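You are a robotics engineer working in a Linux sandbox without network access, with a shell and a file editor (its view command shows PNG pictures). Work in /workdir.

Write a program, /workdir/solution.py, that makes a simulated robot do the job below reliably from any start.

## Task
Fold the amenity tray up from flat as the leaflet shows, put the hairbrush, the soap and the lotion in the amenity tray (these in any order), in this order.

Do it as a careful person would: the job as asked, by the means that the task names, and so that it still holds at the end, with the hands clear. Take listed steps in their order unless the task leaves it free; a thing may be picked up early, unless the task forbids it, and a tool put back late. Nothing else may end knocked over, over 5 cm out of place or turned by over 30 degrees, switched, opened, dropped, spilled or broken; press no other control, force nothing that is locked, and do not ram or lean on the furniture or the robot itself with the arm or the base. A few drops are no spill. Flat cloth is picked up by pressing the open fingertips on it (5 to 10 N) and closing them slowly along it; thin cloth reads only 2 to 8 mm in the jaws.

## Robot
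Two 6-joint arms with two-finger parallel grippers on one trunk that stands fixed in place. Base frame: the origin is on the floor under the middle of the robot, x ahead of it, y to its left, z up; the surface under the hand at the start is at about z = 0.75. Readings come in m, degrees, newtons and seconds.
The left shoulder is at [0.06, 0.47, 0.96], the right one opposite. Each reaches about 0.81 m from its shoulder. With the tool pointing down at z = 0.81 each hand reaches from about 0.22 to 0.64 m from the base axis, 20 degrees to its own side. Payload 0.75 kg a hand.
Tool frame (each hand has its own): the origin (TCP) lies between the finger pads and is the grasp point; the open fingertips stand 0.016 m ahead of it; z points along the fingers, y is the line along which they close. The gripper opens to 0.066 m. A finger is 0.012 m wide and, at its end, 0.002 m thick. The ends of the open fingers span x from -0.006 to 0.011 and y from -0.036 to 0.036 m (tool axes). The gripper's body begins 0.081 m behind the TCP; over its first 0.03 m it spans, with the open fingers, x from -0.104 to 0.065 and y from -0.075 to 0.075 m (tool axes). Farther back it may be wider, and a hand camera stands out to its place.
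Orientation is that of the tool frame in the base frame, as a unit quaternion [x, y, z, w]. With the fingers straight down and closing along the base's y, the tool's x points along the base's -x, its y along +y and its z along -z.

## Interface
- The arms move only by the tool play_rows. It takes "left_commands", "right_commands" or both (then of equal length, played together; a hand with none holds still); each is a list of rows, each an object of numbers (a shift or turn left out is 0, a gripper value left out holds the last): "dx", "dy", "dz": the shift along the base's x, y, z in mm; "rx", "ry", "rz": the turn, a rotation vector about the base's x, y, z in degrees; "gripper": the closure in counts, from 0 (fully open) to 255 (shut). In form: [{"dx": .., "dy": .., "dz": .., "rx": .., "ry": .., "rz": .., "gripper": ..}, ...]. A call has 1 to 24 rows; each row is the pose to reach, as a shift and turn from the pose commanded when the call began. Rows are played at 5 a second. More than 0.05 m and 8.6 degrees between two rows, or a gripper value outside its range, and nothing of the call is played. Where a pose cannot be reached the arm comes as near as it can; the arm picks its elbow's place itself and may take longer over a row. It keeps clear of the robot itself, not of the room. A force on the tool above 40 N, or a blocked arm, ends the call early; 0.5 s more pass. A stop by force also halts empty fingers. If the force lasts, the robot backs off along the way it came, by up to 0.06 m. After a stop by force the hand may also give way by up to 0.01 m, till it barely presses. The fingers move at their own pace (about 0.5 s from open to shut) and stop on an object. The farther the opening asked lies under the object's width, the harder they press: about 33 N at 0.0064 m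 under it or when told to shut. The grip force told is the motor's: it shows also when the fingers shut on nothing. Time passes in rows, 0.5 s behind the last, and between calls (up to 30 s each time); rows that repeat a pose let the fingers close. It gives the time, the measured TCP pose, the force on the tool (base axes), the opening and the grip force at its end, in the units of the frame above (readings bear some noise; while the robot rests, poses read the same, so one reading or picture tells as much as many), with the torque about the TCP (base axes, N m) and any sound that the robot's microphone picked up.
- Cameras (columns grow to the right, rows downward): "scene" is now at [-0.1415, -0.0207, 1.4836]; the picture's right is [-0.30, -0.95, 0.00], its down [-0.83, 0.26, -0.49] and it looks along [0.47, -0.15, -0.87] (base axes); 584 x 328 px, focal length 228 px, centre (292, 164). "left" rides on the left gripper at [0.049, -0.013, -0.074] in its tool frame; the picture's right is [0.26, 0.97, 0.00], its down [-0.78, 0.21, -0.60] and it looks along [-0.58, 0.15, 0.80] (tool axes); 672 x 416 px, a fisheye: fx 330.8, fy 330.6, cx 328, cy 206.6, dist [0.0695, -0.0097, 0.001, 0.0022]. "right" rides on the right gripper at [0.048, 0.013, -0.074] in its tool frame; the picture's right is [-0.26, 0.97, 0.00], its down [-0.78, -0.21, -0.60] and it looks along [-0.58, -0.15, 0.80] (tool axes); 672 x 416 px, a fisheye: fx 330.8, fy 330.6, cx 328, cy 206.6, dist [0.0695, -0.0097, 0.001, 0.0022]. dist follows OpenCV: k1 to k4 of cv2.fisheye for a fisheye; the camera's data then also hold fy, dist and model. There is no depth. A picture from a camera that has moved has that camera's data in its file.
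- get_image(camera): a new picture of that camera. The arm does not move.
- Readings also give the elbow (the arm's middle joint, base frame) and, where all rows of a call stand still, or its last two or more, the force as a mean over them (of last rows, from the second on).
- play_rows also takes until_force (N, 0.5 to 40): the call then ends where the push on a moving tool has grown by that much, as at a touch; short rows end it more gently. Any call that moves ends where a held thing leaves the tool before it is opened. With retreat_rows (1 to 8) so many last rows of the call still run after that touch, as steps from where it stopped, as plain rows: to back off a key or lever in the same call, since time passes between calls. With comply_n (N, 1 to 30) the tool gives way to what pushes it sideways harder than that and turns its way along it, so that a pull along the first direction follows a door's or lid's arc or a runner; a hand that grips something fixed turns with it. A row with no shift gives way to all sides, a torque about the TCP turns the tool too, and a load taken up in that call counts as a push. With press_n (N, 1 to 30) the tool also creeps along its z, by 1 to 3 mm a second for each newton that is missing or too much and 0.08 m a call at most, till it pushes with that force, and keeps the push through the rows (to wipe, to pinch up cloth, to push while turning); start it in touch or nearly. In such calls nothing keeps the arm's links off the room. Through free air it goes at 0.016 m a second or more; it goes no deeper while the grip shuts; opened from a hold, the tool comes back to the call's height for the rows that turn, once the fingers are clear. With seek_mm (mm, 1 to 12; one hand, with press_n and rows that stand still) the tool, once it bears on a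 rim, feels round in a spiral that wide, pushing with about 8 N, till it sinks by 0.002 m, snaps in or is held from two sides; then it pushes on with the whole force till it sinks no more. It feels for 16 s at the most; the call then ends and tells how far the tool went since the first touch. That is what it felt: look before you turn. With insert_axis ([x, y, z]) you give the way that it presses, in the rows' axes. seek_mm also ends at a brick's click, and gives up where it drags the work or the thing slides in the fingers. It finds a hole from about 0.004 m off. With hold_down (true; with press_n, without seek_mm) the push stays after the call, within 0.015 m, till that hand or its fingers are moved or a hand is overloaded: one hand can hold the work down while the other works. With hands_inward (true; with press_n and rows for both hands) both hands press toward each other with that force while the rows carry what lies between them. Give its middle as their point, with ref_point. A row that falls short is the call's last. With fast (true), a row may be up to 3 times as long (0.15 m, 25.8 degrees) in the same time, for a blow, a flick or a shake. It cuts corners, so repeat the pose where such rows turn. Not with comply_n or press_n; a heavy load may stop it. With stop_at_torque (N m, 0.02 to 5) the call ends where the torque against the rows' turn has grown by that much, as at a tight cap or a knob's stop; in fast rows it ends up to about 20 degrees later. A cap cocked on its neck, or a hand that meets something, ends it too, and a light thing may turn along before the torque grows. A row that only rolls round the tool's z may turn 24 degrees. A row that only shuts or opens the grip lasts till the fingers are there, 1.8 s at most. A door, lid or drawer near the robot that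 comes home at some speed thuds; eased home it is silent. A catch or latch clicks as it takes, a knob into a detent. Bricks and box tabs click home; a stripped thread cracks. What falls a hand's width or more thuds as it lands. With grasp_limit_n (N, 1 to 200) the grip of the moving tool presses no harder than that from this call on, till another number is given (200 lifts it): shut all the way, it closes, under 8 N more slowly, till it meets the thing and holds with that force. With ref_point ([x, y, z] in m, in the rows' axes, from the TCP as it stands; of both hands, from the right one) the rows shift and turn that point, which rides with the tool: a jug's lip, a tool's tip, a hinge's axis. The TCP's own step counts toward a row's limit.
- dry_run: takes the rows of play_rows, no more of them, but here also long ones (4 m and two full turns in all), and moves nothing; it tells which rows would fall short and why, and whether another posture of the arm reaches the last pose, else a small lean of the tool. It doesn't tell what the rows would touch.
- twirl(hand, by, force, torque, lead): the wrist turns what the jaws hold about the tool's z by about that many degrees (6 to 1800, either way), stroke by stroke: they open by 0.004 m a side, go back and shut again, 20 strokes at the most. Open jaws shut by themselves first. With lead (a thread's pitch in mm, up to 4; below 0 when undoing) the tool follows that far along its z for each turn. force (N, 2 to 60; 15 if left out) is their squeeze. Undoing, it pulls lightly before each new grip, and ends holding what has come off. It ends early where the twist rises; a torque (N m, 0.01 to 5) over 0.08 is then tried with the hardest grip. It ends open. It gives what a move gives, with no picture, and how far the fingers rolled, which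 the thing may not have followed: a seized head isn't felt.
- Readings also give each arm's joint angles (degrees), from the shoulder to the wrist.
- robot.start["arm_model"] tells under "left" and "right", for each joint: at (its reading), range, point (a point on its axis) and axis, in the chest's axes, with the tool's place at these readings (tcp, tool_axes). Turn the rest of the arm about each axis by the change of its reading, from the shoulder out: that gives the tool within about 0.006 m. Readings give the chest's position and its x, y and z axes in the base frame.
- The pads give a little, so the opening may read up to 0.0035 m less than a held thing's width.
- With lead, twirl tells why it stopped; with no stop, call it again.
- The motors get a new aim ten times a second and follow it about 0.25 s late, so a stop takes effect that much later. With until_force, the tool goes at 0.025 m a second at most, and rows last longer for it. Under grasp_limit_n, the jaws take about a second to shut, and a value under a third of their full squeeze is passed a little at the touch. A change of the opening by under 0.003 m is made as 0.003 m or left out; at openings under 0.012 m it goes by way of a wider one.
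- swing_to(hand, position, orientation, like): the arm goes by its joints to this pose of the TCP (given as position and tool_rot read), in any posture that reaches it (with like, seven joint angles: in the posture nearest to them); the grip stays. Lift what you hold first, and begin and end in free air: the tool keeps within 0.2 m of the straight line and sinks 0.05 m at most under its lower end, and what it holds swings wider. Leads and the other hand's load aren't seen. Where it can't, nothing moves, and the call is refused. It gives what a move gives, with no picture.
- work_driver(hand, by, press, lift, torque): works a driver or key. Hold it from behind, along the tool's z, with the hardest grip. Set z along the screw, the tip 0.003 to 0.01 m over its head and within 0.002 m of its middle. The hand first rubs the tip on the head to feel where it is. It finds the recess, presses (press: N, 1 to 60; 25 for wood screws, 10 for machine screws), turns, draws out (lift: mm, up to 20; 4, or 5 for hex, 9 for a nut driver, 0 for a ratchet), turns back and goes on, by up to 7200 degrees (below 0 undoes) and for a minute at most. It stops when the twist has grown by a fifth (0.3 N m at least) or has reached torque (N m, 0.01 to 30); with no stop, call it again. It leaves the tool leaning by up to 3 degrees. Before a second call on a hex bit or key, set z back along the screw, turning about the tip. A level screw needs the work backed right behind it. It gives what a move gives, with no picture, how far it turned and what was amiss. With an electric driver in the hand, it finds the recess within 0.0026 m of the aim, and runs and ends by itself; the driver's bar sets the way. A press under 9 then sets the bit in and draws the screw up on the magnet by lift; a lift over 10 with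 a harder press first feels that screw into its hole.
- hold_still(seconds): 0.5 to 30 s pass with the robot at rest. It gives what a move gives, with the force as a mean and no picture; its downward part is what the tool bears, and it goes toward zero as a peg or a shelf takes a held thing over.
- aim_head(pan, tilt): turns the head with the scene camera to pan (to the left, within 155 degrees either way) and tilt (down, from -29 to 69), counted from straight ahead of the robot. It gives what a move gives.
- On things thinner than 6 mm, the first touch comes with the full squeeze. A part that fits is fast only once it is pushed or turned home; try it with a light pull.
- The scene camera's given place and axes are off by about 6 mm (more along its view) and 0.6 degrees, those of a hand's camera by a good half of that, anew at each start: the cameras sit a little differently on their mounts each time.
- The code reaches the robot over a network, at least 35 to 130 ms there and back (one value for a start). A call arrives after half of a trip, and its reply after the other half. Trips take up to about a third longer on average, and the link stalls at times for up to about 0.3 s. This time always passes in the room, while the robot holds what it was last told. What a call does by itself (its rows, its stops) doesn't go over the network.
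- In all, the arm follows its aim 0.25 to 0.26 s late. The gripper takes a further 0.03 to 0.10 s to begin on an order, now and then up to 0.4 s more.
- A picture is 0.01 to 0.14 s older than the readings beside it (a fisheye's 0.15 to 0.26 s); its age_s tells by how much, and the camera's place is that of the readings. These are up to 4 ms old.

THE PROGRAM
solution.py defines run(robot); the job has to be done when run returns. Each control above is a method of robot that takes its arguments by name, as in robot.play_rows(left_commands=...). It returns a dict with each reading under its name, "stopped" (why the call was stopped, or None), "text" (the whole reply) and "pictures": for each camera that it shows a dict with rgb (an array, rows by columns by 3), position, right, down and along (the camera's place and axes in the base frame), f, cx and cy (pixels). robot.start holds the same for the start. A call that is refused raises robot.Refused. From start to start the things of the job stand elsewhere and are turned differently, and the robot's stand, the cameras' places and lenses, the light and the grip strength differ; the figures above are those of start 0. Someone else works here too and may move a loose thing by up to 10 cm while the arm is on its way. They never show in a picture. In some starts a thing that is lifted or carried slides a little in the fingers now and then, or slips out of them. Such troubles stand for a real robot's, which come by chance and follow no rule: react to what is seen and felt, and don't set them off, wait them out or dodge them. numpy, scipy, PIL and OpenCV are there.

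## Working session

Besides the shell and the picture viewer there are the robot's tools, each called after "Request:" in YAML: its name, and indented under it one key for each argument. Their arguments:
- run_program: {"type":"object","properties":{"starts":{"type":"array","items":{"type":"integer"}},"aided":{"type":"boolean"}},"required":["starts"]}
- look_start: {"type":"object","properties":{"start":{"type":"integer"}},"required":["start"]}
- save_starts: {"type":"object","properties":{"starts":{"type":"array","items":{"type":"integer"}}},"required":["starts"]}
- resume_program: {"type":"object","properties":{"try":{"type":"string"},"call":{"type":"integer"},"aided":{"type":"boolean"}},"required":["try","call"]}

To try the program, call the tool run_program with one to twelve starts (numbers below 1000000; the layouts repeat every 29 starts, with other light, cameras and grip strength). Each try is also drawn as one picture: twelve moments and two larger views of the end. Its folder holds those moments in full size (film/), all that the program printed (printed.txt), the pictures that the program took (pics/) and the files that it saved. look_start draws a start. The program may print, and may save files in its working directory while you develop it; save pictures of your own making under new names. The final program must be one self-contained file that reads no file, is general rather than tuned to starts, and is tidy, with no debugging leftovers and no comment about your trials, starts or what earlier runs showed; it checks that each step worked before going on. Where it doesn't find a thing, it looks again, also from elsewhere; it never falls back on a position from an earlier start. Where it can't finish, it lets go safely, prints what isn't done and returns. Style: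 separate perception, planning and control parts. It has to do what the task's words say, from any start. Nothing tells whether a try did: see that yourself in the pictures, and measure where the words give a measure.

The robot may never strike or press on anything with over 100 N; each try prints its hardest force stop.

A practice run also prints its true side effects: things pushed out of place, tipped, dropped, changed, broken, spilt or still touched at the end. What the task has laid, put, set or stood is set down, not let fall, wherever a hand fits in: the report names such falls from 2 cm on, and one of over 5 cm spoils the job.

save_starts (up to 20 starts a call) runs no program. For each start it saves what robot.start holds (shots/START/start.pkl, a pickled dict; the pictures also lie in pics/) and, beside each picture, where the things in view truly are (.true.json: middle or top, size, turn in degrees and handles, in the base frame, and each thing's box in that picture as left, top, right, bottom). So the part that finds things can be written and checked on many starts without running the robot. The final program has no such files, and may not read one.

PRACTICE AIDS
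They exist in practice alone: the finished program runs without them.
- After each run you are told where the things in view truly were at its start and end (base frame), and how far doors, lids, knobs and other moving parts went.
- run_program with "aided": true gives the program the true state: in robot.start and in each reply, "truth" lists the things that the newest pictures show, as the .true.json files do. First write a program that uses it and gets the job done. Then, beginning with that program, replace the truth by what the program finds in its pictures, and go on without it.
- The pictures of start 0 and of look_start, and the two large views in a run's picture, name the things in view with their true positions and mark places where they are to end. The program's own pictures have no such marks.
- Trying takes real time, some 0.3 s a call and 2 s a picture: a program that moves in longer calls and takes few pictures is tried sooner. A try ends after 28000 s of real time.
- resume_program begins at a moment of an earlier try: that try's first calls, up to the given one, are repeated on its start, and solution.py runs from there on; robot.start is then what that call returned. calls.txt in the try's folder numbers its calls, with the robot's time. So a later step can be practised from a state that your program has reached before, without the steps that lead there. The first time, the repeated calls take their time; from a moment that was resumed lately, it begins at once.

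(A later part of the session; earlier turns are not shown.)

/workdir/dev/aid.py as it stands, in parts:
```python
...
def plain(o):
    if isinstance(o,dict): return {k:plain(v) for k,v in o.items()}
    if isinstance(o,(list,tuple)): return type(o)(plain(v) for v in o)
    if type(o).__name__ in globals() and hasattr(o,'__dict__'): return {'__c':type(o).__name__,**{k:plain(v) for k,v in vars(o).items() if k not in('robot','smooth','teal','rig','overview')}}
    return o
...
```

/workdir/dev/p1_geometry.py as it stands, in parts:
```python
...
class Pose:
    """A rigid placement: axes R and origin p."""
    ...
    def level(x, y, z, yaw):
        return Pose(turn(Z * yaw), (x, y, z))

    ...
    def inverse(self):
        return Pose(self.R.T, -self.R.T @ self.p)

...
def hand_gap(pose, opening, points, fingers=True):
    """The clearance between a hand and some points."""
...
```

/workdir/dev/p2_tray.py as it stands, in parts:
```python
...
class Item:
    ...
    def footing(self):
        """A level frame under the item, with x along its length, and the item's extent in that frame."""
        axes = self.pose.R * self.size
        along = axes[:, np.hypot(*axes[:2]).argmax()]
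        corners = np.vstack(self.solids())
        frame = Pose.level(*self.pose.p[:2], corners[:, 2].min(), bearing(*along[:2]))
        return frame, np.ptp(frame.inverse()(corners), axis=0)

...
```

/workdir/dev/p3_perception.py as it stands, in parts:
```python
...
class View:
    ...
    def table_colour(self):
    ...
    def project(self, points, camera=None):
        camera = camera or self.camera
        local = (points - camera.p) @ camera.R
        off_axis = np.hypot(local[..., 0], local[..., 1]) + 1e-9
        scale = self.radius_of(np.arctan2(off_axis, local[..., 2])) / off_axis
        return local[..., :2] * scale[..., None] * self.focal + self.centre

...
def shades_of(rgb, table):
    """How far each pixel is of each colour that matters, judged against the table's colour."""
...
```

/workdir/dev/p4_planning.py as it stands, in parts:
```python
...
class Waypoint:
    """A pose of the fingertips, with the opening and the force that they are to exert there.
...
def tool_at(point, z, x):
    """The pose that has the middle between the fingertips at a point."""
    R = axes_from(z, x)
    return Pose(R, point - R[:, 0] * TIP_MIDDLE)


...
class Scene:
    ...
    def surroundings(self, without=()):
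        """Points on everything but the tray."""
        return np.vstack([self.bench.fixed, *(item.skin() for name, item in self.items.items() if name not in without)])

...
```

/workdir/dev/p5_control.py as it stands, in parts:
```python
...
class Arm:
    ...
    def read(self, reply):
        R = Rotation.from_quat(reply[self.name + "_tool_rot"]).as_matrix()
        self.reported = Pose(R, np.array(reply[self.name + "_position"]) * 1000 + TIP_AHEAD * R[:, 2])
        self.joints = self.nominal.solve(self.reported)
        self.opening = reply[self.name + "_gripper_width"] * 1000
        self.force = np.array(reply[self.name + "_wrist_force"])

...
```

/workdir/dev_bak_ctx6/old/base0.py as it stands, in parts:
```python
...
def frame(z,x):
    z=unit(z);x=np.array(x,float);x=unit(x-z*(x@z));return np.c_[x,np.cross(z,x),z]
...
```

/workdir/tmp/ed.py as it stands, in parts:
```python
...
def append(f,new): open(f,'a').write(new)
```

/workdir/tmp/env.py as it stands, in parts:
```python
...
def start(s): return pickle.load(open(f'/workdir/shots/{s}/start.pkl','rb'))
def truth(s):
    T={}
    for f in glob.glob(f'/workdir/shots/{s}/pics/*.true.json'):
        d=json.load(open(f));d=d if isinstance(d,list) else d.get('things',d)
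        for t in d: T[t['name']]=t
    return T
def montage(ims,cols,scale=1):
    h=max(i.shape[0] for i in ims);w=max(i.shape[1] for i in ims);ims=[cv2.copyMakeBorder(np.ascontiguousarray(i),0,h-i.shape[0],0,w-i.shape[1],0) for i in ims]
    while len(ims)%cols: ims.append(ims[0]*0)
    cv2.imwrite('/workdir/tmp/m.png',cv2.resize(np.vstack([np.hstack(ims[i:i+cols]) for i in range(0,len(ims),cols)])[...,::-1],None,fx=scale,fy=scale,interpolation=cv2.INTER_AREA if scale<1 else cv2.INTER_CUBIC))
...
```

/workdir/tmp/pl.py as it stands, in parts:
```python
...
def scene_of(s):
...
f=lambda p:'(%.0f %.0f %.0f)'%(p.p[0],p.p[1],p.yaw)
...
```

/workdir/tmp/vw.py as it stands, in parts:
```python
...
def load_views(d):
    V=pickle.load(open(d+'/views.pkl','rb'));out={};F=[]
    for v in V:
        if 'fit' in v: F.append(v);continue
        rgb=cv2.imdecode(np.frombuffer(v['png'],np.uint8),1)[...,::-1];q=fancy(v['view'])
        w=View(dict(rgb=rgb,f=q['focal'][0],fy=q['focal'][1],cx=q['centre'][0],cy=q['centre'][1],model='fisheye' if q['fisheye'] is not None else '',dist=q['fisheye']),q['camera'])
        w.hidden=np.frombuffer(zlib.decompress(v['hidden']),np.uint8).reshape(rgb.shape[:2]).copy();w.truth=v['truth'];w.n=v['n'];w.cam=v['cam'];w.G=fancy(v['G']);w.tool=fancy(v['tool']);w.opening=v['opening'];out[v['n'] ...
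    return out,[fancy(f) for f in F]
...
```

```bash
cd /workdir; cat > tmp/g1.py <<'E'
__name__='x';exec(open('/workdir/tmp/pl.py').read())
for s in range(29):
    T=truth(s);b=[k for k in T if 'board' in k or 'mat' in k]
    h=T['hairbrush'];H=Pose.level(*np.array(h['centre'])*1000,h['yaw']).inverse()
    print(s,b,f(H.inverse()),[(k[0],f(H@Pose.level(*np.array(T[k]['centre'])*1000,T[k]['yaw']))) for k in ('soap','lotion') if k in T], 'leaflet' , T.get('folding leaflet',{}).get('centre'))
for s,name in ((2,'hairbrush'),(22,'soap'),(25,'soap')):
    L,R,sc=scene_of(s);it=sc.items[name];frame,(_,width,_)=it.footing()
    ob=sc.surroundings([name]);ob=ob[ob[:,2]>frame.p[2]+5]
    take=Waypoint(frame@tool_at(Z*8,-Z,X),width+13)
    g=np.array([hand_gap(take.pose,take.opening,p[None]) for p in ob]);k=np.argsort(g)[:3];print(s,g[k],ob[k],frame.inverse()(ob[k]))
E
python3 tmp/g1.py; grep -n "class Bench" -A75 dev/p3_perception.py
```

```text
0 ['toiletries board'] (452 -265 112) [('s', '(-40 83 -0)'), ('l', '(49 82 -0)')] leaflet [0.635, -0.217, 0.883]
1 ['toiletries board'] (391 -389 -4) [('s', '(-40 83 -0)'), ('l', '(50 83 -0)')] leaflet [0.631, -0.361, 0.883]
2 ['toiletries board'] (379 -281 90) [('s', '(-40 83 0)'), ('l', '(50 83 0)')] leaflet [0.545, -0.34, 0.883]
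3 ['toiletries board'] (370 -226 -114) [('s', '(-40 83 -0)'), ('l', '(49 83 -0)')] leaflet [0.645, -0.24, 0.883]
4 ['toiletries board'] (361 -192 103) [('s', '(-39 83 0)'), ('l', '(51 83 0)')] leaflet [0.522, -0.211, 0.883]
5 ['toiletries board'] (377 -158 155) [('s', '(-41 83 0)'), ('l', '(50 83 0)')] leaflet None
6 ['toiletries board'] (266 -348 -84) [('s', '(-40 83 -0)'), ('l', '(50 83 -0)')] leaflet [0.54, -0.294, 0.883]
7 ['toiletries board'] (541 -322 97) [('s', '(-39 83 0)'), ('l', '(51 83 0)')] leaflet [0.745, -0.29, 0.883]
8 ['toiletries board'] (364 -97 106) [('s', '(-41 83 0)'), ('l', '(50 83 0)')] leaflet [0.539, -0.222, 0.883]
9 ['toiletries board'] (460 -149 171) [('s', '(-39 83 -0)'), ('l', '(51 83 -0)')] leaflet None
10 ['toiletries board'] (429 -308 -6) [('s', '(-41 83 -0)'), ('l', '(50 84 -0)')] leaflet None
11 [] (351 -413 66) [('s', '(-40 83 -0)'), ('l', '(49 83 -0)')] leaflet [0.545, -0.34, 0.883]
12 ['toiletries board'] (409 -333 -105) [('s', '(-41 82 -0)'), ('l', '(49 83 -0)')] leaflet [0.664, -0.315, 0.883]
13 ['toiletries board'] (445 -178 -1) [('s', '(-39 83 -0)'), ('l', '(51 83 -0)')] leaflet None
14 ['toiletries board'] (519 -159 98) [('s', '(-40 83 -0)'), ('l', '(50 83 -0)')] leaflet None
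15 ['toiletries board'] (411 -204 -107) [('s', '(-40 83 0)'), ('l', '(51 84 0)')] leaflet None
16 ['toiletries board'] (393 -121 93) [('s', '(-41 83 -0)'), ('l', '(49 84 -0)')] leaflet None
17 ['toiletries board'] (315 -233 -72) [('s', '(-40 83 -0)'), ('l', '(49 84 -0)')] leaflet [0.583, -0.287, 0.883]
18 ['toiletries board'] (500 -133 98) [('s', '(-40 82 -0)'), ('l', '(50 83 -0)')] leaflet None
19 ['toiletries board'] (459 -383 -11) [('s', '(-41 84 -0)'), ('l', '(49 83 -0)')] leaflet None
20 ['toiletries board'] (496 -263 0) [('s', '(-40 83 0)'), ('l', '(50 83 0)')] leaflet None
21 ['toiletries board'] (401 -139 -56) [('s', '(-41 83 0)'), ('l', '(49 84 0)')] leaflet [0.68, -0.227, 0.883]
22 ['toiletries board'] (303 -313 -116) [('s', '(-39 83 -0)'), ('l', '(50 82 -0)')] leaflet None
23 ['toiletries board'] (329 -224 -66) [('s', '(-40 82 0)'), ('l', '(50 83 0)')] leaflet [0.595, -0.29, 0.883]
24 ['toiletries board'] (379 -295 -105) [('s', '(-41 83 -0)'), ('l', '(49 84 -0)')] leaflet None
25 ['toiletries board'] (422 -109 -119) [('s', '(-39 83 0)'), ('l', '(50 83 0)')] leaflet None
26 [] (298 -278 -175) [('s', '(-41 83 0)'), ('l', '(50 84 0)')] leaflet None
27 [] (346 -247 75) [('s', '(-40 83 0)'), ('l', '(50 83 0)')] leaflet None
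28 ['toiletries board'] (387 -279 -25) [('s', '(-40 83 -0)'), ('l', '(50 83 -0)')] leaflet [0.645, -0.24, 0.883]
2 [-6. -6. -3.] [[ 449.  -291.5  871.5]
 [ 449.  -277.6  871.5]
 [ 449.  -277.6  885. ]] [[-10.5 -70.  113.5]
 [  3.4 -70.  113.5]
 [  3.4 -70.  127. ]]
22 [-20.5 -16.9 -12. ] [[ 440.  -228.7  898.5]
 [ 440.  -242.6  898.5]
 [ 440.  -242.6  912. ]] [[-96.4   3.1 140.5]
 [-83.9   9.1 140.5]
 [-83.9   9.1 154. ]]
25 [-20.5 -20.5 -16.1] [[553.2 -51.6 898.5]
 [553.2 -37.7 898.5]
 [553.2 -23.9 898.5]] [[-74.5   3.6 140.5]
 [-86.6  -3.1 140.5]
 [-98.7  -9.9 140.5]]
470:class Bench:
471-    """The table's front edge and what may stand on it, as far as one picture from the head tells."""
472-    CELL = 12.0
473-
474-    def __init__(self, view, tray, items, headroom):
475-        """headroom is how high the place of the toiletries counts as taken."""
476-        free = shades_of(view.smooth, view.table_colour())["bare"].astype(np.uint8)
477-        known = np.zeros_like(free)
478-        for thing in (tray, *items):
479-            view.paint(known, thing.solids())
480-        free |= cv2.dilate(known, np.ones((11, 11), np.uint8))
481-        free = cv2.morphologyEx(free, cv2.MORPH_CLOSE, np.ones((3, 3), np.uint8))
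482-        self.front = self.front_edge(view, np.vstack([thing.skin() for thing in (tray, *items)])[:, 0].min())
483-
484-        xs, ys, zs = np.arange(self.front + 15, 900, self.CELL), np.arange(-560, 561, self.CELL), np.arange(0, 330, self.CELL)
485-        grid = box_corners(xs, ys, zs + TABLE).reshape(len(xs), len(ys), len(zs), 3)
486-        filled = np.logical_and.accumulate(sample(free, view.project(grid), 1) < 0.5, axis=2)
487-        clutter = grid[filled & ~ndimage.binary_erosion(filled)]
488-        platform = box_corners([PLATFORM_FRONT], ys, np.arange(TABLE, PLATFORM_TOP, self.CELL))
489-        board = self.board_under(items)
490-        self.fixed = np.vstack([clutter, platform, *(board + Z * z for z in np.linspace(0, headroom, int(headroom / 30) + 1))])
491-
492-    @staticmethod
493-    def front_edge(view, nearest):
494-        """Where the lit top ends on the robot's side of the nearest thing that lies on it."""
495-        xs = np.arange(nearest - 120, nearest + 100, 3.0)
496-        grid = box_corners(xs, np.arange(-350, 500, 10.0), [TABLE]).reshape(len(xs), -1, 3)
497-        profile = np.log(sample(view.smooth[..., 0], view.project(grid), 0.0) + 6)
498-        rise = np.median(profile[4:] - profile[:-4], axis=1)
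499-        peaks = np.flatnonzero((rise > 0.08) & (rise == ndimage.maximum_filter1d(rise, 7)))
500-        return xs[peaks[-1] + 2] if len(peaks) else nearest
501-
502-    @staticmethod
503-    def board_under(items):
504-        """Points on the board that the toiletries lie on, which has the table's colour."""
505-        frame = max(items, key=lambda item: item.size[0]).pose
506-        local = frame.inverse()(np.vstack([item.skin() for item in items]))
507-        low, high = local.min(axis=0) - 22, local.max(axis=0) + 22
508-        points = frame(box_corners(*(np.linspace(low[k], high[k], 18) for k in range(2)), [0]))
509-        return points * (1, 1, 0) + Z * (TABLE + 8)
510-
511-    def carries(self, pose):
512-        """Whether a tray's floor rests on the table at this pose."""
513-        return pose.p[0] > self.front + 55 and pose(PRISMS["floor"])[:, 0].min() > self.front - 12
514-
```

```bash
cd /workdir; cat > tmp/g2.py <<'E'
exec(open('/workdir/tmp/env.py').read())
ims=[]
for s in (2,22,25,21,11,1):
    st=start(s);ims.append(st['pictures']['scene']['rgb'])
montage(ims,2,1.4)
print(truth(2)['folding leaflet'])
E
python3 tmp/g2.py; ls shots/2/pics; sed -n 1,175p dev/p3_perception.py
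```

```text
{'name': 'folding leaflet', 'centre': [0.545, -0.34, 0.883], 'size': [0.42, 0.193, 0.265], 'yaw': -90.0, 'tilt': 0, 'foot_top_z': [0.75, 1.015], 'box': [-53, 62, 162, 341]}
000_left.json
000_left.png
000_left.true.json
000_right.json
000_right.png
000_right.true.json
000_scene.json
000_scene.png
000_scene.true.json
# ======================================================================================
# Perception
# ======================================================================================

def reported_camera(picture):
    axes = np.column_stack([picture["right"], picture["down"], picture["along"]])
    return Pose(Rotation.from_matrix(axes).as_matrix(), np.array(picture["position"]) * 1000)


def sample(image, pixels, outside=np.nan):
    return ndimage.map_coordinates(image, [pixels[..., 1], pixels[..., 0]], order=1, cval=outside, output=float)


class View:
    """A picture with its lens, its camera's pose and the parts of it that the robot hides."""

    def __init__(self, picture, camera):
        self.rgb = np.asarray(picture["rgb"])
        self.camera = camera
        self.focal = vec(picture["f"], picture.get("fy", picture["f"]))
        self.centre = vec(picture["cx"], picture["cy"])
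        self.fisheye = np.array(picture["dist"]) if picture.get("model") == "fisheye" else None
        self.hidden = np.zeros(self.rgb.shape[:2], np.uint8)
        self.smooth = cv2.GaussianBlur(self.rgb.astype(np.float32), (0, 0), 0.7)
        red, green, blue = np.moveaxis(self.smooth + 6, 2, 0)
        self.teal = np.log((green + blue) / (2 * red))

    def table_colour(self):
        pixels = self.project(box_corners(np.arange(220, 700, 12), np.arange(-450, 560, 12), [TABLE]))
        colours = np.column_stack([sample(self.smooth[..., k], pixels, 0.0) for k in range(3)])
        colours = colours[colours[:, 1] > 0]
        if len(colours) < 50:
            colours = self.smooth[::8, ::8].reshape(-1, 3)
        warmth = np.log((colours[:, 0] + 6) / (colours[:, 2] + 6))
        warm = colours[warmth >= min(0.11, np.percentile(warmth, 90) - 0.08)]
        return np.median(warm[warm[:, 1] >= np.percentile(warm[:, 1], 30)], axis=0)

    def radius_of(self, angle):
        if self.fisheye is None:
            return np.tan(np.minimum(angle, 1.45))
        return angle * np.polyval([*self.fisheye[::-1], 1], np.minimum(angle, 1.6) ** 2)

    def project(self, points, camera=None):
        camera = camera or self.camera
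        local = (points - camera.p) @ camera.R
        off_axis = np.hypot(local[..., 0], local[..., 1]) + 1e-9
        scale = self.radius_of(np.arctan2(off_axis, local[..., 2])) / off_axis
        return local[..., :2] * scale[..., None] * self.focal + self.centre

    def paint(self, mask, solids, camera=None):
        """Draws convex solids, each given by its corners, into a mask."""
        for corners in solids:
            halfway = (corners[:, None] + corners[None]).reshape(-1, 3) / 2
            pixels = np.clip(self.project(halfway, camera), -3000, 3000)
            cv2.fillConvexPoly(mask, cv2.convexHull(np.round(pixels * 8).astype(np.int32)), 1, shift=3)
        return mask

    def hide(self, solids, margin):
        mask = self.paint(np.zeros_like(self.hidden), solids)
        self.hidden |= cv2.dilate(mask, np.ones((2 * margin + 1,) * 2, np.uint8))


def image_normals(view, camera, points, along, outward):
    """Pixels of edge points and the edges' normals there, which point to the outward side."""
    pixels = view.project(points, camera)
    normals = unit(view.project(points + 0.1 * along, camera) - pixels)[:, ::-1] * (1, -1)
    side = np.sum((view.project(points + 0.1 * outward, camera) - pixels) * normals, axis=1)
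    return pixels, normals * np.where(side < 0, -1, 1)[:, None]


def find_steps(channel, pixels, normals, reach, plausible):
    """Looks along each normal for a rise in a channel; gives where it is, and whether there is one.

    plausible(inner, outer) tells which pairs of pixels have the right colours for the edge's two sides.
    """
    span = 12
    offsets = np.arange(-reach - 3, reach + 3.1, 0.5)
    lines = pixels[:, None] + normals[:, None] * offsets[:, None]
    values = sample(channel, lines)
    rise = np.nan_to_num(values[:, 8:-4] - values[:, 4:-8]) * plausible(lines[:, :-span], lines[:, span:])
    rise *= 1 - 0.5 * np.abs(offsets[6:-6]) / reach
    best = rise.argmax(axis=1)
    profile = np.take_along_axis(values, best[:, None] + np.arange(span + 1), axis=1)
    low, high = profile[:, :2].mean(axis=1), profile[:, -2:].mean(axis=1)
    share = (profile - low[:, None]) / np.maximum(high - low, 1)[:, None]
    offset = offsets[best + span] - 0.5 * (share.sum(axis=1) - 0.5)
    found = (rise.max(axis=1) > 3) & np.isfinite(offset)
    return pixels + normals * np.nan_to_num(offset)[:, None], found


@dataclass
class Edges:
    """Model points matched with edges in a picture."""
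    which: np.ndarray
    pixels: np.ndarray
    normals: np.ndarray
    expected: int

    def misfit(self, pixels):
        return np.sum((pixels - self.pixels) * self.normals, axis=1)


def match_outline(view, blank, reach, camera):
    """Matches the flat blank's silhouette with the borders of the teal card in a picture."""
    place, outward, face = blank.pose(RIM_PLACE), RIM_OUTWARD @ blank.pose.R.T, RIM_FACE
    to_camera = camera.p - place
    contour = np.sum(outward * to_camera, axis=1) * np.sum(face * to_camera, axis=1) < 0
    pixels, normals = image_normals(view, camera, place, np.cross(face, outward), outward + face)
    covered = view.paint(view.hidden.copy(), blank.solids(), camera)
    for distance in (3, 5, 8):
        contour &= sample(covered, pixels + distance * normals, 1) < 0.5
    which = np.flatnonzero(contour & (sample(view.hidden, pixels - 3 * normals, 1) < 0.5))
    red = view.smooth[..., 0]

    def plausible(inner, outer):
        card, beyond = sample(view.teal, inner), sample(view.teal, outer)
        return ((card > 0.3) & (card - beyond > 0.35) & (beyond < 0.3)
                & (sample(red, outer) > 1.8 * sample(red, inner)) & (sample(view.hidden, outer, 1) < 0.5))

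    matched, found = find_steps(red, pixels[which], normals[which], reach, plausible)
    return Edges(which[found], matched[found], normals[which][found], len(which))


def robust_fit(misfit, start, spread, scale):
    """Minimises a robust misfit with a prior round zero; gives the result and the data's information."""
    x = np.array(start, float)
    for _ in range(3):
        residual = misfit(x)
        J = np.column_stack([(misfit(x + step) - residual) / 0.01 for step in 0.01 * np.eye(len(x))])
        step = np.zeros_like(x)
        for _ in range(8):
            weight = 1 / (scale ** 2 + (residual + J @ step) ** 2)
            information = J.T @ (J * weight[:, None])
            step = -np.linalg.solve(information + np.diag(spread ** -2.0), J.T @ (residual * weight) + x / spread ** 2)
        x += step
    return x, information


def locate_camera(view, blank):
    """The camera's pose that fits a flat blank's outline, and its covariance; None if too little fits."""
    spread = vec(20, 20, 20, 4, 4, 4)
    x = np.zeros(6)
    for reach in (36, 24, 14, 8, 4, 3):
        edges = match_outline(view, blank, reach, view.camera.nudged(x))
        if len(edges.which) < 40:
            return None
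        points = blank.pose(RIM_PLACE[edges.which])

        def misfit(step):
            return edges.misfit(view.project(points, view.camera.nudged(step)))

        x, information = robust_fit(misfit, x, spread, max(0.6, reach / 6))
    if np.sum(np.abs(misfit(x)) < 0.8) < max(40, 0.55 * edges.expected):
        return None
    return view.camera.nudged(x), np.linalg.inv(information + np.diag(spread ** -2.0))


def finger_samples(opening):
    """Points on the fingers' outlines as their own camera sees them, with directions along and outward."""
    rows = []
    for side, ((a, b, first, last), outward) in itertools.product(SIDES, zip(FINGER_EDGES, (X + Y, Z - Y, -X - Y))):
        a, b = np.array(a), np.array(b)
        for share in np.linspace(first, last, 10):
            rows.append(np.array([a + share * (b - a) + Y * opening / 2, unit(b - a), outward]) * (1, side, 1))
    return np.moveaxis(np.array(rows), 1, 0)


def locate_mount(views, mount, opening):
    """The camera's pose on the gripper, from the outlines of the open fingers, and its covariance."""
    points, along, outward = finger_samples(opening)
    image = np.mean([view.smooth[..., 1] for view in views], axis=0)
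    spread = vec(5, 5, 5, 0.5, 0.5, 0.5)
    x = np.zeros(6)

    def plausible(inner, outer):
```

View /workdir/tmp/m.png

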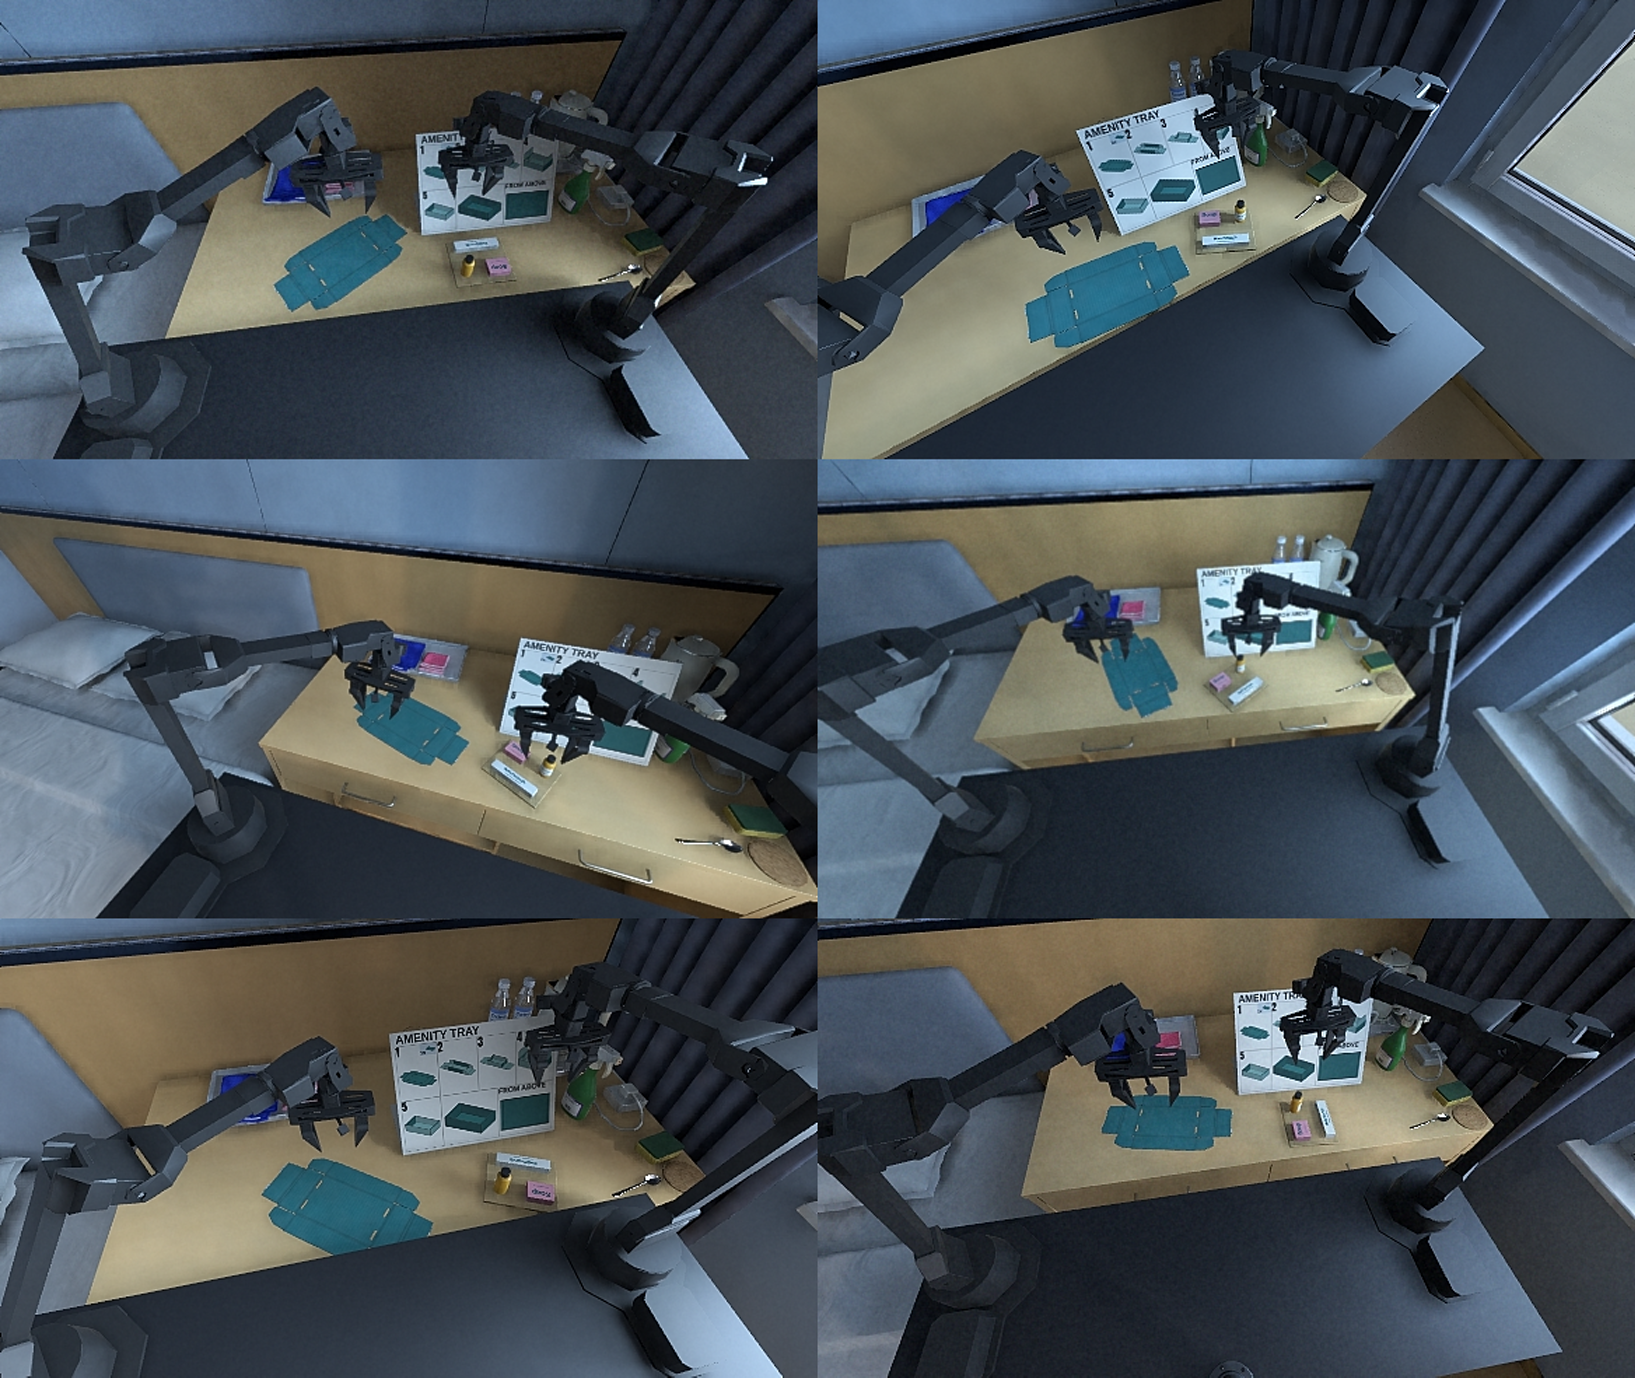

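```bash
cd /workdir; sed -n 215,469p dev/p3_perception.py
```

```text
                {hand: mounts[hand].nudged(errors[13:]) for hand, errors in arms.items()},
                blank.nudged(vec(x[-3], x[-2], 0, 0, 0, x[-1])))

    def misfit(x):
        chain, mount, true_blank = unpack(x)
        parts = [weight @ (chain[s.hand].pose(s.joints) @ mount[s.hand]).step_to(true_blank @ blank.inverse() @ s.camera)
                 for s, weight in zip(sightings, weights)]
        parts += [finger_weights[hand] @ mount[hand].step_to(finger_fits[hand][0]) for hand in hands]
        return np.concatenate([*parts, x / spread])

    x = least_squares(misfit, np.zeros(len(spread)), x_scale=spread, max_nfev=5).x
    return unpack(least_squares(misfit, x, x_scale=spread, loss="soft_l1", f_scale=2.5, max_nfev=8).x)


def shades_of(rgb, table):
    """How far each pixel is of each colour that matters, judged against the table's colour."""
    relative = np.log((rgb + 6) / (table + 6)).astype(np.float32)
    light = relative[..., 1]
    red, blue = relative[..., 0] - light, relative[..., 2] - light
    dim = ramp(-light, 0.6, 0.9)
    teal = ramp(-red - 0.17 * dim, 0.25, 0.48) * ramp(-blue, -0.9, -0.7)
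    grey = np.minimum(ramp(blue - red, 0.14, 0.3), ramp(-red, 0.02, 0.08)) * (1 - teal)
    return {"teal": teal,
            "white": grey * (1 - dim),
            "dark": np.maximum(grey * dim, ramp(-light, 1.5, 1.8) * (1 - teal)),
            "pink": np.minimum(ramp(blue + red, 0.18, 0.36), ramp(red, -0.04, 0.04)),
            "amber": ramp(red - blue, 0.14, 0.32) * ramp(-blue, 0.05, 0.15),
            "bare": (np.abs(red - 0.03) < 0.14) * (blue < 0.13) * (blue > -0.5) * (light > -1.3)}


class Chart:
    """A picture redrawn on a level plane round a thing, and where it shows that thing's colours."""

    def __init__(self, view, thing, half, cell):
        self.eye, self.cell, self.card = view.camera.p, cell, isinstance(thing, Tray)
        self.corner = thing.pose.p - vec(half, half, 0)
        count = 16 * int(np.ceil(half / cell / 8))
        columns, rows = np.meshgrid(np.arange(count) * cell, np.arange(count) * cell)
        points = self.corner + np.stack([columns, rows, 0 * rows], axis=-1)
        pixels = view.project(points).astype(np.float32)
        shades = shades_of(cv2.remap(view.smooth, pixels, None, cv2.INTER_LINEAR), view.table_colour())
        main, *others = (shades[colour] for colour in thing.colours)
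        self.shown = np.minimum(main + sum(others) * self.patches(main, 26), 1)
        self.ground = np.maximum(shades["bare"], shades["teal"])
        veiled = self.closed(self.shown > 0.5, 0 if self.card else 18)
        for colour in {"dark", "white", "pink", "amber"} - set(thing.colours):
            veiled |= self.patches(shades[colour], 0)
        veiled = self.closed(veiled, 3.5) * (self.shown <= 0.5)
        self.known = (cv2.remap(1 - view.hidden, pixels, None, cv2.INTER_NEAREST) * (1 - veiled)).astype(np.float32)

    def disc(self, radius):
        return cv2.getStructuringElement(cv2.MORPH_ELLIPSE, (2 * int(round(radius / self.cell)) + 1,) * 2)

    def closed(self, mask, radius):
        return cv2.morphologyEx(mask.astype(np.uint8), cv2.MORPH_CLOSE, self.disc(radius))

    def patches(self, shade, margin):
        """Where a colour covers more than a thin line, with a margin round it."""
        return cv2.dilate(cv2.morphologyEx((shade > 0.6).astype(np.uint8), cv2.MORPH_OPEN, self.disc(2)), self.disc(margin))

    def paint(self, solids):
        """The solids' silhouette; of card, whose cut edges are brown, only the faces toward the camera count."""
        mask = np.zeros(self.shown.shape, np.uint8)
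        for corners in solids:
            if self.card:
                back, front = corners.reshape(2, -1, 3)
                corners = front if (front[0] - back[0]) @ (self.eye - front[0]) > 0 else back
            stretch = (self.eye[2] - self.corner[2]) / np.maximum(self.eye[2] - corners[:, 2:], 8)
            cells = (self.eye + (corners - self.eye) * stretch - self.corner)[:, :2] / self.cell
            cv2.fillConvexPoly(mask, cv2.convexHull(np.round(cells * 16).astype(np.int32)), 1, shift=4)
        return mask

    def soften(self, image, blur):
        """The known part of an image, blurred and thinned out so that its squares sum to an area."""
        factor = 2 ** int(np.clip(np.log2(blur / self.cell), 0, 4))
        small = cv2.resize(image * self.known, None, fx=1 / factor, fy=1 / factor, interpolation=cv2.INTER_AREA)
        return cv2.GaussianBlur(small, (0, 0), blur / self.cell / factor).ravel() * self.cell * factor

    def misfit(self, solids):
        """The area in which the picture differs from the solids' silhouette."""
        return np.sum(np.abs(self.paint(solids) - self.shown) * self.known) * self.cell ** 2

    def agreement(self, thing):
        """The areas where the picture shows the thing as expected, and where it plainly does not."""
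        mask = self.paint(thing.solids())
        known, shown = self.known > 0.5, self.shown > 0.5
        wrong = known & (shown != mask) & (cv2.dilate(mask, self.disc(14)) > 0)
        wrong = cv2.morphologyEx(wrong.astype(np.uint8), cv2.MORPH_OPEN, self.disc(2.5))
        return vec(np.sum(known & shown & (mask > 0)), wrong.sum()) * self.cell ** 2


def fit_silhouette(charts, thing, play, loose=None):
    """Moves a thing, and bends its loose creases, until its silhouettes fit.

    play is how far its six coordinates may be off, loose the same for creases by their names.
    """
    loose = loose or {}
    spread = np.r_[play, list(loose.values())]
    free = np.flatnonzero(spread)
    grain = np.r_[1, 1, 2, np.full(3, 80 / thing.radius), np.full(len(loose), 1.5)]
    x = np.zeros(len(spread))

    def varied(x):
        return thing.varied(x[:6], dict(zip(loose, x[6:])))

    def drawn(x, blur):
        solids = varied(x).solids()
        return np.concatenate([chart.soften(chart.paint(solids), blur) for chart in charts])

    for blur in (7, 7, 7, 4, 4, 2.5, 2.5, 1.6, 1.6):
        residual = drawn(x, blur) - np.concatenate([chart.soften(chart.shown, blur) for chart in charts])
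        steps = np.diag(grain * blur / 2)[free]
        J = np.column_stack([(drawn(x + step, blur) - drawn(x - step, blur)) / (2 * step.max()) for step in steps])
        weight, prior = 0.9 / blur, spread[free] ** -2.0
        change = np.linalg.solve(weight * J.T @ J + np.diag(prior), weight * J.T @ residual + prior * x[free])
        x[free] -= change / max(1.0, np.abs(change / grain[free]).max() / (3 * blur))
    return varied(x)


def search(chart, guesses, swing, count=1):
    """Slides each guess over a chart and turns it by up to swing; gives the best places, each with a score of up to 1."""
    evidence = (2 * chart.shown - 1) * chart.known
    clutter = np.maximum(chart.shown, 0.4 * (1 - chart.ground))
    found = []
    for guess in guesses:
        for yaw in np.arange(-swing, swing + 1, 6 if guess.radius > 100 else 12):
            turned = guess.at(guess.pose.nudged(vec(0, 0, 0, 0, 0, yaw)))
            mask = chart.paint(turned.solids())
            ring = cv2.dilate(mask, chart.disc(12)) - cv2.dilate(mask, chart.disc(4))
            left, top, width, height = cv2.boundingRect(mask | ring)
            inner, outer = (m[top:top + height, left:left + width].astype(np.float32) for m in (mask, ring))
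            scores = (cv2.matchTemplate(evidence.astype(np.float32), inner / inner.sum(), cv2.TM_CCORR)
                      - cv2.matchTemplate(clutter.astype(np.float32), outer / outer.sum(), cv2.TM_CCORR))
            for _ in range(count):
                _, score, _, (column, row) = cv2.minMaxLoc(scores)
                found.append((score, turned.at(turned.pose.shifted(vec(column - left, row - top, 0) * chart.cell))))
                cv2.circle(scores, (column, row), int(guess.radius / chart.cell), -9, -1)
    best = []
    for score, thing in sorted(found, key=lambda pair: -pair[0]):
        if all(np.linalg.norm(thing.pose.p - other.pose.p) > thing.radius for _, other in best):
            best.append((score, thing))
    return best[:count]


def disagreement(charts, thing, least):
    """The share of a thing's silhouettes that the pictures contradict; 1 where they hardly show it."""
    right, wrong = np.sum([chart.agreement(thing) for chart in charts], axis=0)
    return min(1.0, wrong / right) if right > least * thing.radius ** 2 else 1.0


def scan_folds(charts, tray, ranges):
    """Tries each crease over its range of angles; one that the pictures do not show stays as expected."""
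    for name, (low, high) in ranges.items():
        expected = tray.folds[name]

        def cost(angle):
            solids = tray.with_folds({name: angle}).solids()
            return sum(chart.misfit(solids) for chart in charts) + 1.5 * abs(angle - expected)

        tray = tray.with_folds({name: min([expected, *np.arange(low, high + 1, 7.0)], key=cost)})
    return tray


def measure(views, guess, play, ranges=None, least=0.15):
    """Fits a thing to the pictures, with its creases free within some ranges; gives it and its disagreement."""
    charts = [Chart(view, guess, guess.radius + 45, 0.5 + guess.radius / 500) for view in views]
    if not ranges:
        guess = fit_silhouette(charts, guess, play)
    for _ in range(2 if ranges else 0):
        guess = fit_silhouette(charts, scan_folds(charts, guess, ranges), play, dict.fromkeys(ranges, 6.0))
        guess = guess.with_folds({name: np.clip(guess.folds[name], *span) for name, span in ranges.items()})
    return guess, disagreement(charts, guess, least)


def candidates(view, guesses, reach, swing, count=1):
    """Scored places within some reach of the guesses where a picture may show the thing, the likeliest first."""
    first = guesses[0]
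    cell = float(np.clip(reach / 120, 2, 4) if first.radius < 100 else 4)
    found = search(Chart(view, first, first.radius + reach, cell), guesses, swing, count)
    return [search(Chart(view, thing, thing.radius + 70, 1.5 + thing.radius / 140), [thing], min(swing, 12))[0]
            for _, thing in found]


def find_blank(view, guess, reach):
    """The flat blank as one picture shows it, turned like the guess; None if it is not there."""
    _, rough = candidates(view, [guess], reach, 90)[0]
    blank, wrong = measure([view], rough, vec(15, 15, 0, 0, 0, 8))
    return blank if wrong < 0.25 else None


TRAY_PLAY, TRAY_NUDGE = vec(12, 12, 0, 0, 0, 6), vec(3, 3, 0, 0, 0, 1.5)
GOOD_FIT = 0.06
ANY_FOLDS = {name: {"wall": (0, 112), "ear": (-84, 98)}[name[0]] for name in CREASES if name[0] in ("wall", "ear")}


def find_tray(views, guess, place, ranges):
    """The tray as it was or, failing that, somewhere near a place; gives it and its disagreement."""
    fit = measure(views, guess, TRAY_PLAY, ranges)
    if fit[1] > GOOD_FIT:
        _, moved = candidates(views[0], [guess.at(guess.pose.shifted(place - guess.pose.p))], 140, 66)[0]
        fit = min(fit, measure(views, moved, TRAY_PLAY, {**ANY_FOLDS, **(ranges or {})}), key=lambda pair: pair[1])
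    return fit


def place_camera(view, blank):
    """Like locate_camera, for a camera whose pose is known only roughly."""
    _, apparent = candidates(view, [blank], 90, 18)[0]
    apparent, _ = measure([view], apparent, vec(15, 15, 15, 4, 4, 8))
    view.camera = blank.pose @ apparent.pose.inverse() @ view.camera
    return locate_camera(view, blank)


def find_cartons(view):
    """The hairbrush and the soap in a picture from the head; they lie near each other. None if they are not seen."""
    found = [candidates(view, [on_table(item, y=-150, lift=8)], 480, 90, 4) for item in ITEMS if not item.round]

    def merit(pair):
        (score, one), (other_score, other) = pair
        return min(score, other_score) + (score + other_score) / 2 - max(0, np.linalg.norm(one.pose.p - other.pose.p) - 130) / 300

    pair = max(itertools.product(*found), key=merit)
    return [measure([view], item, vec(10, 10, 0, 0, 0, 10))[0] for _, item in pair] if merit(pair) > 0.4 else None


ITEM_PLAY, ITEM_NUDGE = vec(10, 10, 5, 0, 0, 10), vec(3, 3, 0.5, 0, 0, 3)


def screened(view, tray, place):
    """A picture without the parts where the tray's panels stand between the camera and a place."""
    view = copy.copy(view)
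    view.hidden = view.hidden.copy()
    for corners in tray.solids():
        normal = corners[len(corners) // 2] - corners[0]
        if (normal @ (view.camera.p - corners[0])) * (normal @ (place - corners[0])) < 0:
            view.hide([corners], 3)
    return view


def measure_item(views, guess, tray, play=ITEM_PLAY):
    play = play * (1, 1, 1, 1, 1, not guess.upright)
    return measure([screened(view, tray, guess.pose.p) for view in views], guess, play)


def find_item(views, item, place, tray, bench):
    """An item as it was or, failing that, somewhere near a place on the table; gives it and its disagreement."""
    fit = measure_item(views, item, tray)
    for stance, view in itertools.product(item.stances(place), views):
        if fit[1] > 2 * GOOD_FIT:
            swing = 0 if stance.upright else 180 if item.round else 90
            for _, guess in candidates(screened(view, tray, place), [stance], 130, swing, 2):
                if guess.pose.p[0] > bench.front - 15:
                    fit = min(fit, measure_item(views, guess, tray), key=lambda pair: pair[1])
    return fit
```

```bash
cd /workdir; cat tmp/iv.py tmp/vw.py | head -40; ls runs | grep -E "^0(5[5-9]|6|7)" | tr '\n' ' '; ls runs/076_start13 | tr '\n' ' '
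```

```text
exec(open('/workdir/tmp/env.py').read())
def label(im,s): im=np.ascontiguousarray(im);cv2.putText(im,s,(5,22),0,0.7,(255,0,0),2);return im
def mk(d):
    w=View(dict(rgb=d['rgb'],f=d['focal'][0],fy=d['focal'][1],cx=d['centre'][0],cy=d['centre'][1],model='fisheye' if d['fisheye'] is not None else '',dist=d['fisheye']),fancy(d['camera']))
    w.hidden=d['hidden'];w.truth=d['truth'];w.n=d['n'];w.G=fancy(d['G']);w.tool=fancy(d['tool']);return w
IV={s:dict(cp=d['cp'],views=[mk(v) for v in d['views']]) for s,d in pickle.load(open('/workdir/tmp/itemviews.pkl','rb')).items()}
def true_items(s):
    T={};[T.update(v.truth) for v in IV[s]['views']];G=IV[s]['views'][-1].G
    return {it.name:it.at(G@Pose.level(*(np.array(T[it.name]['centre'])*1000),T[it.name]['yaw'])) for it in ITEMS if it.name in T}
exec(open('/workdir/tmp/env.py').read())
def load_views(d):
    V=pickle.load(open(d+'/views.pkl','rb'));out={};F=[]
    for v in V:
        if 'fit' in v: F.append(v);continue
        rgb=cv2.imdecode(np.frombuffer(v['png'],np.uint8),1)[...,::-1];q=fancy(v['view'])
        w=View(dict(rgb=rgb,f=q['focal'][0],fy=q['focal'][1],cx=q['centre'][0],cy=q['centre'][1],model='fisheye' if q['fisheye'] is not None else '',dist=q['fisheye']),q['camera'])
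        w.hidden=np.frombuffer(zlib.decompress(v['hidden']),np.uint8).reshape(rgb.shape[:2]).copy();w.truth=v['truth'];w.n=v['n'];w.cam=v['cam'];w.G=fancy(v['G']);w.tool=fancy(v['tool']);w.opening=v['opening'];out[v['n']]=w
    return out,[fancy(f) for f in F]
def label(im,s): im=np.ascontiguousarray(im);cv2.putText(im,s,(5,22),0,0.7,(255,255,0),2);return im
if __name__=='__main__':
    V,F=load_views(sys.argv[1]);lo,hi=int(sys.argv[2]),int(sys.argv[3]);ims=[]
    for n,v in V.items():
        if lo<=n<=hi:
            fs=[f for f in F if n in f['fit']];im=v.rgb.copy()
            if fs: im=outline(v,[min(fs,key=lambda f:f['wrong'])['result']],im)
            ims.append(label(im,f"{n} "+' '.join('%.2f'%f['wrong'] for f in fs)))
            print(n,v.cam,v.camera.p,show(true_tray(v.truth))[:90],[(f['result'].pose.p[:2],round(f['result'].pose.yaw)) for f in fs])
    montage(ims,int(sys.argv[4]) if len(sys.argv)>4 else 3,float(sys.argv[5]) if len(sys.argv)>5 else 0.6)
055_start13 055_start21 055_start27 055_start7 056_start0 057_start0 058_start0 059_start0 060_start0 061_start0 062_start0 063_start0 064_start0 065_start0 066_start0 067_start0 068_start0 069_start0 070_start0 071_start0 072_start0 073_start0 074_start0 075_start0 076_start1 076_start13 076_start18 076_start2 076_start21 076_start25 076_start3 076_start9 077_start1 078_start1 079_start1 calls.txt cp105.pkl cp118.pkl cp135.pkl cp152.pkl cp169.pkl cp186.pkl cp204.pkl cp222.pkl cp240.pkl cp258.pkl cp275.pkl cp290.pkl cp307.pkl cp369.pkl cp385.pkl cp402.pkl cp461.pkl cp464.pkl cp86.pkl film.png log.txt printed.txt solution.py views.pkl 
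```

```bash
cd /workdir; cat > tmp/g3.py <<'E'
__name__='x';exec(open('/workdir/tmp/vw.py').read())
ims=[];H={}
for s in (1,2,3,9,13,18,21,25):
    V,F=load_views(f'runs/076_start{s}');hv=[v for v in V.values() if v.cam=='scene'];v=hv[min(1,len(hv)-1)];H[s]=v
    lf=v.truth.get('folding leaflet');print(s,[x.n for x in hv],lf and (lf['centre'],lf['yaw']))
    sh=shades_of(v.smooth,v.table_colour());m=((sh['white']+sh['teal'])>0.5).astype(np.uint8)
    im=v.rgb.copy()
    if lf:
        c=np.array(lf['centre'])*1000
        for lean,col in ((0,(255,255,0)),(27,(255,0,0))):
            P=np.array([(c[0]-96+265*np.tan(np.radians(lean))*k,c[1]+y,750+265*k) for y,k in ((-210,0),(210,0),(210,1),(-210,1))])
            cv2.polylines(im,[v.project(P).round().astype(np.int32)],True,col,1)
    ims+= [im,np.dstack([sh['white'],sh['teal'],sh['dark']*0.5]).__mul__(255).astype(np.uint8)]
pickle.dump({s:plain(v)|{'rgb':v.rgb} for s,v in H.items()},open('tmp/heads.pkl','wb'))
montage(ims[:12],3,1)
E
python3 tmp/g3.py
```

```text
1 [7, 60] ([0.631, -0.361, 0.883], -92.0)
2 [7, 63] ([0.545, -0.34, 0.883], -90.0)
3 [7, 59, 499] None
9 [7, 59] None
13 [7, 60, 464] None
18 [7, 57] None
21 [7, 55, 438] None
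25 [7, 55, 510] None
```

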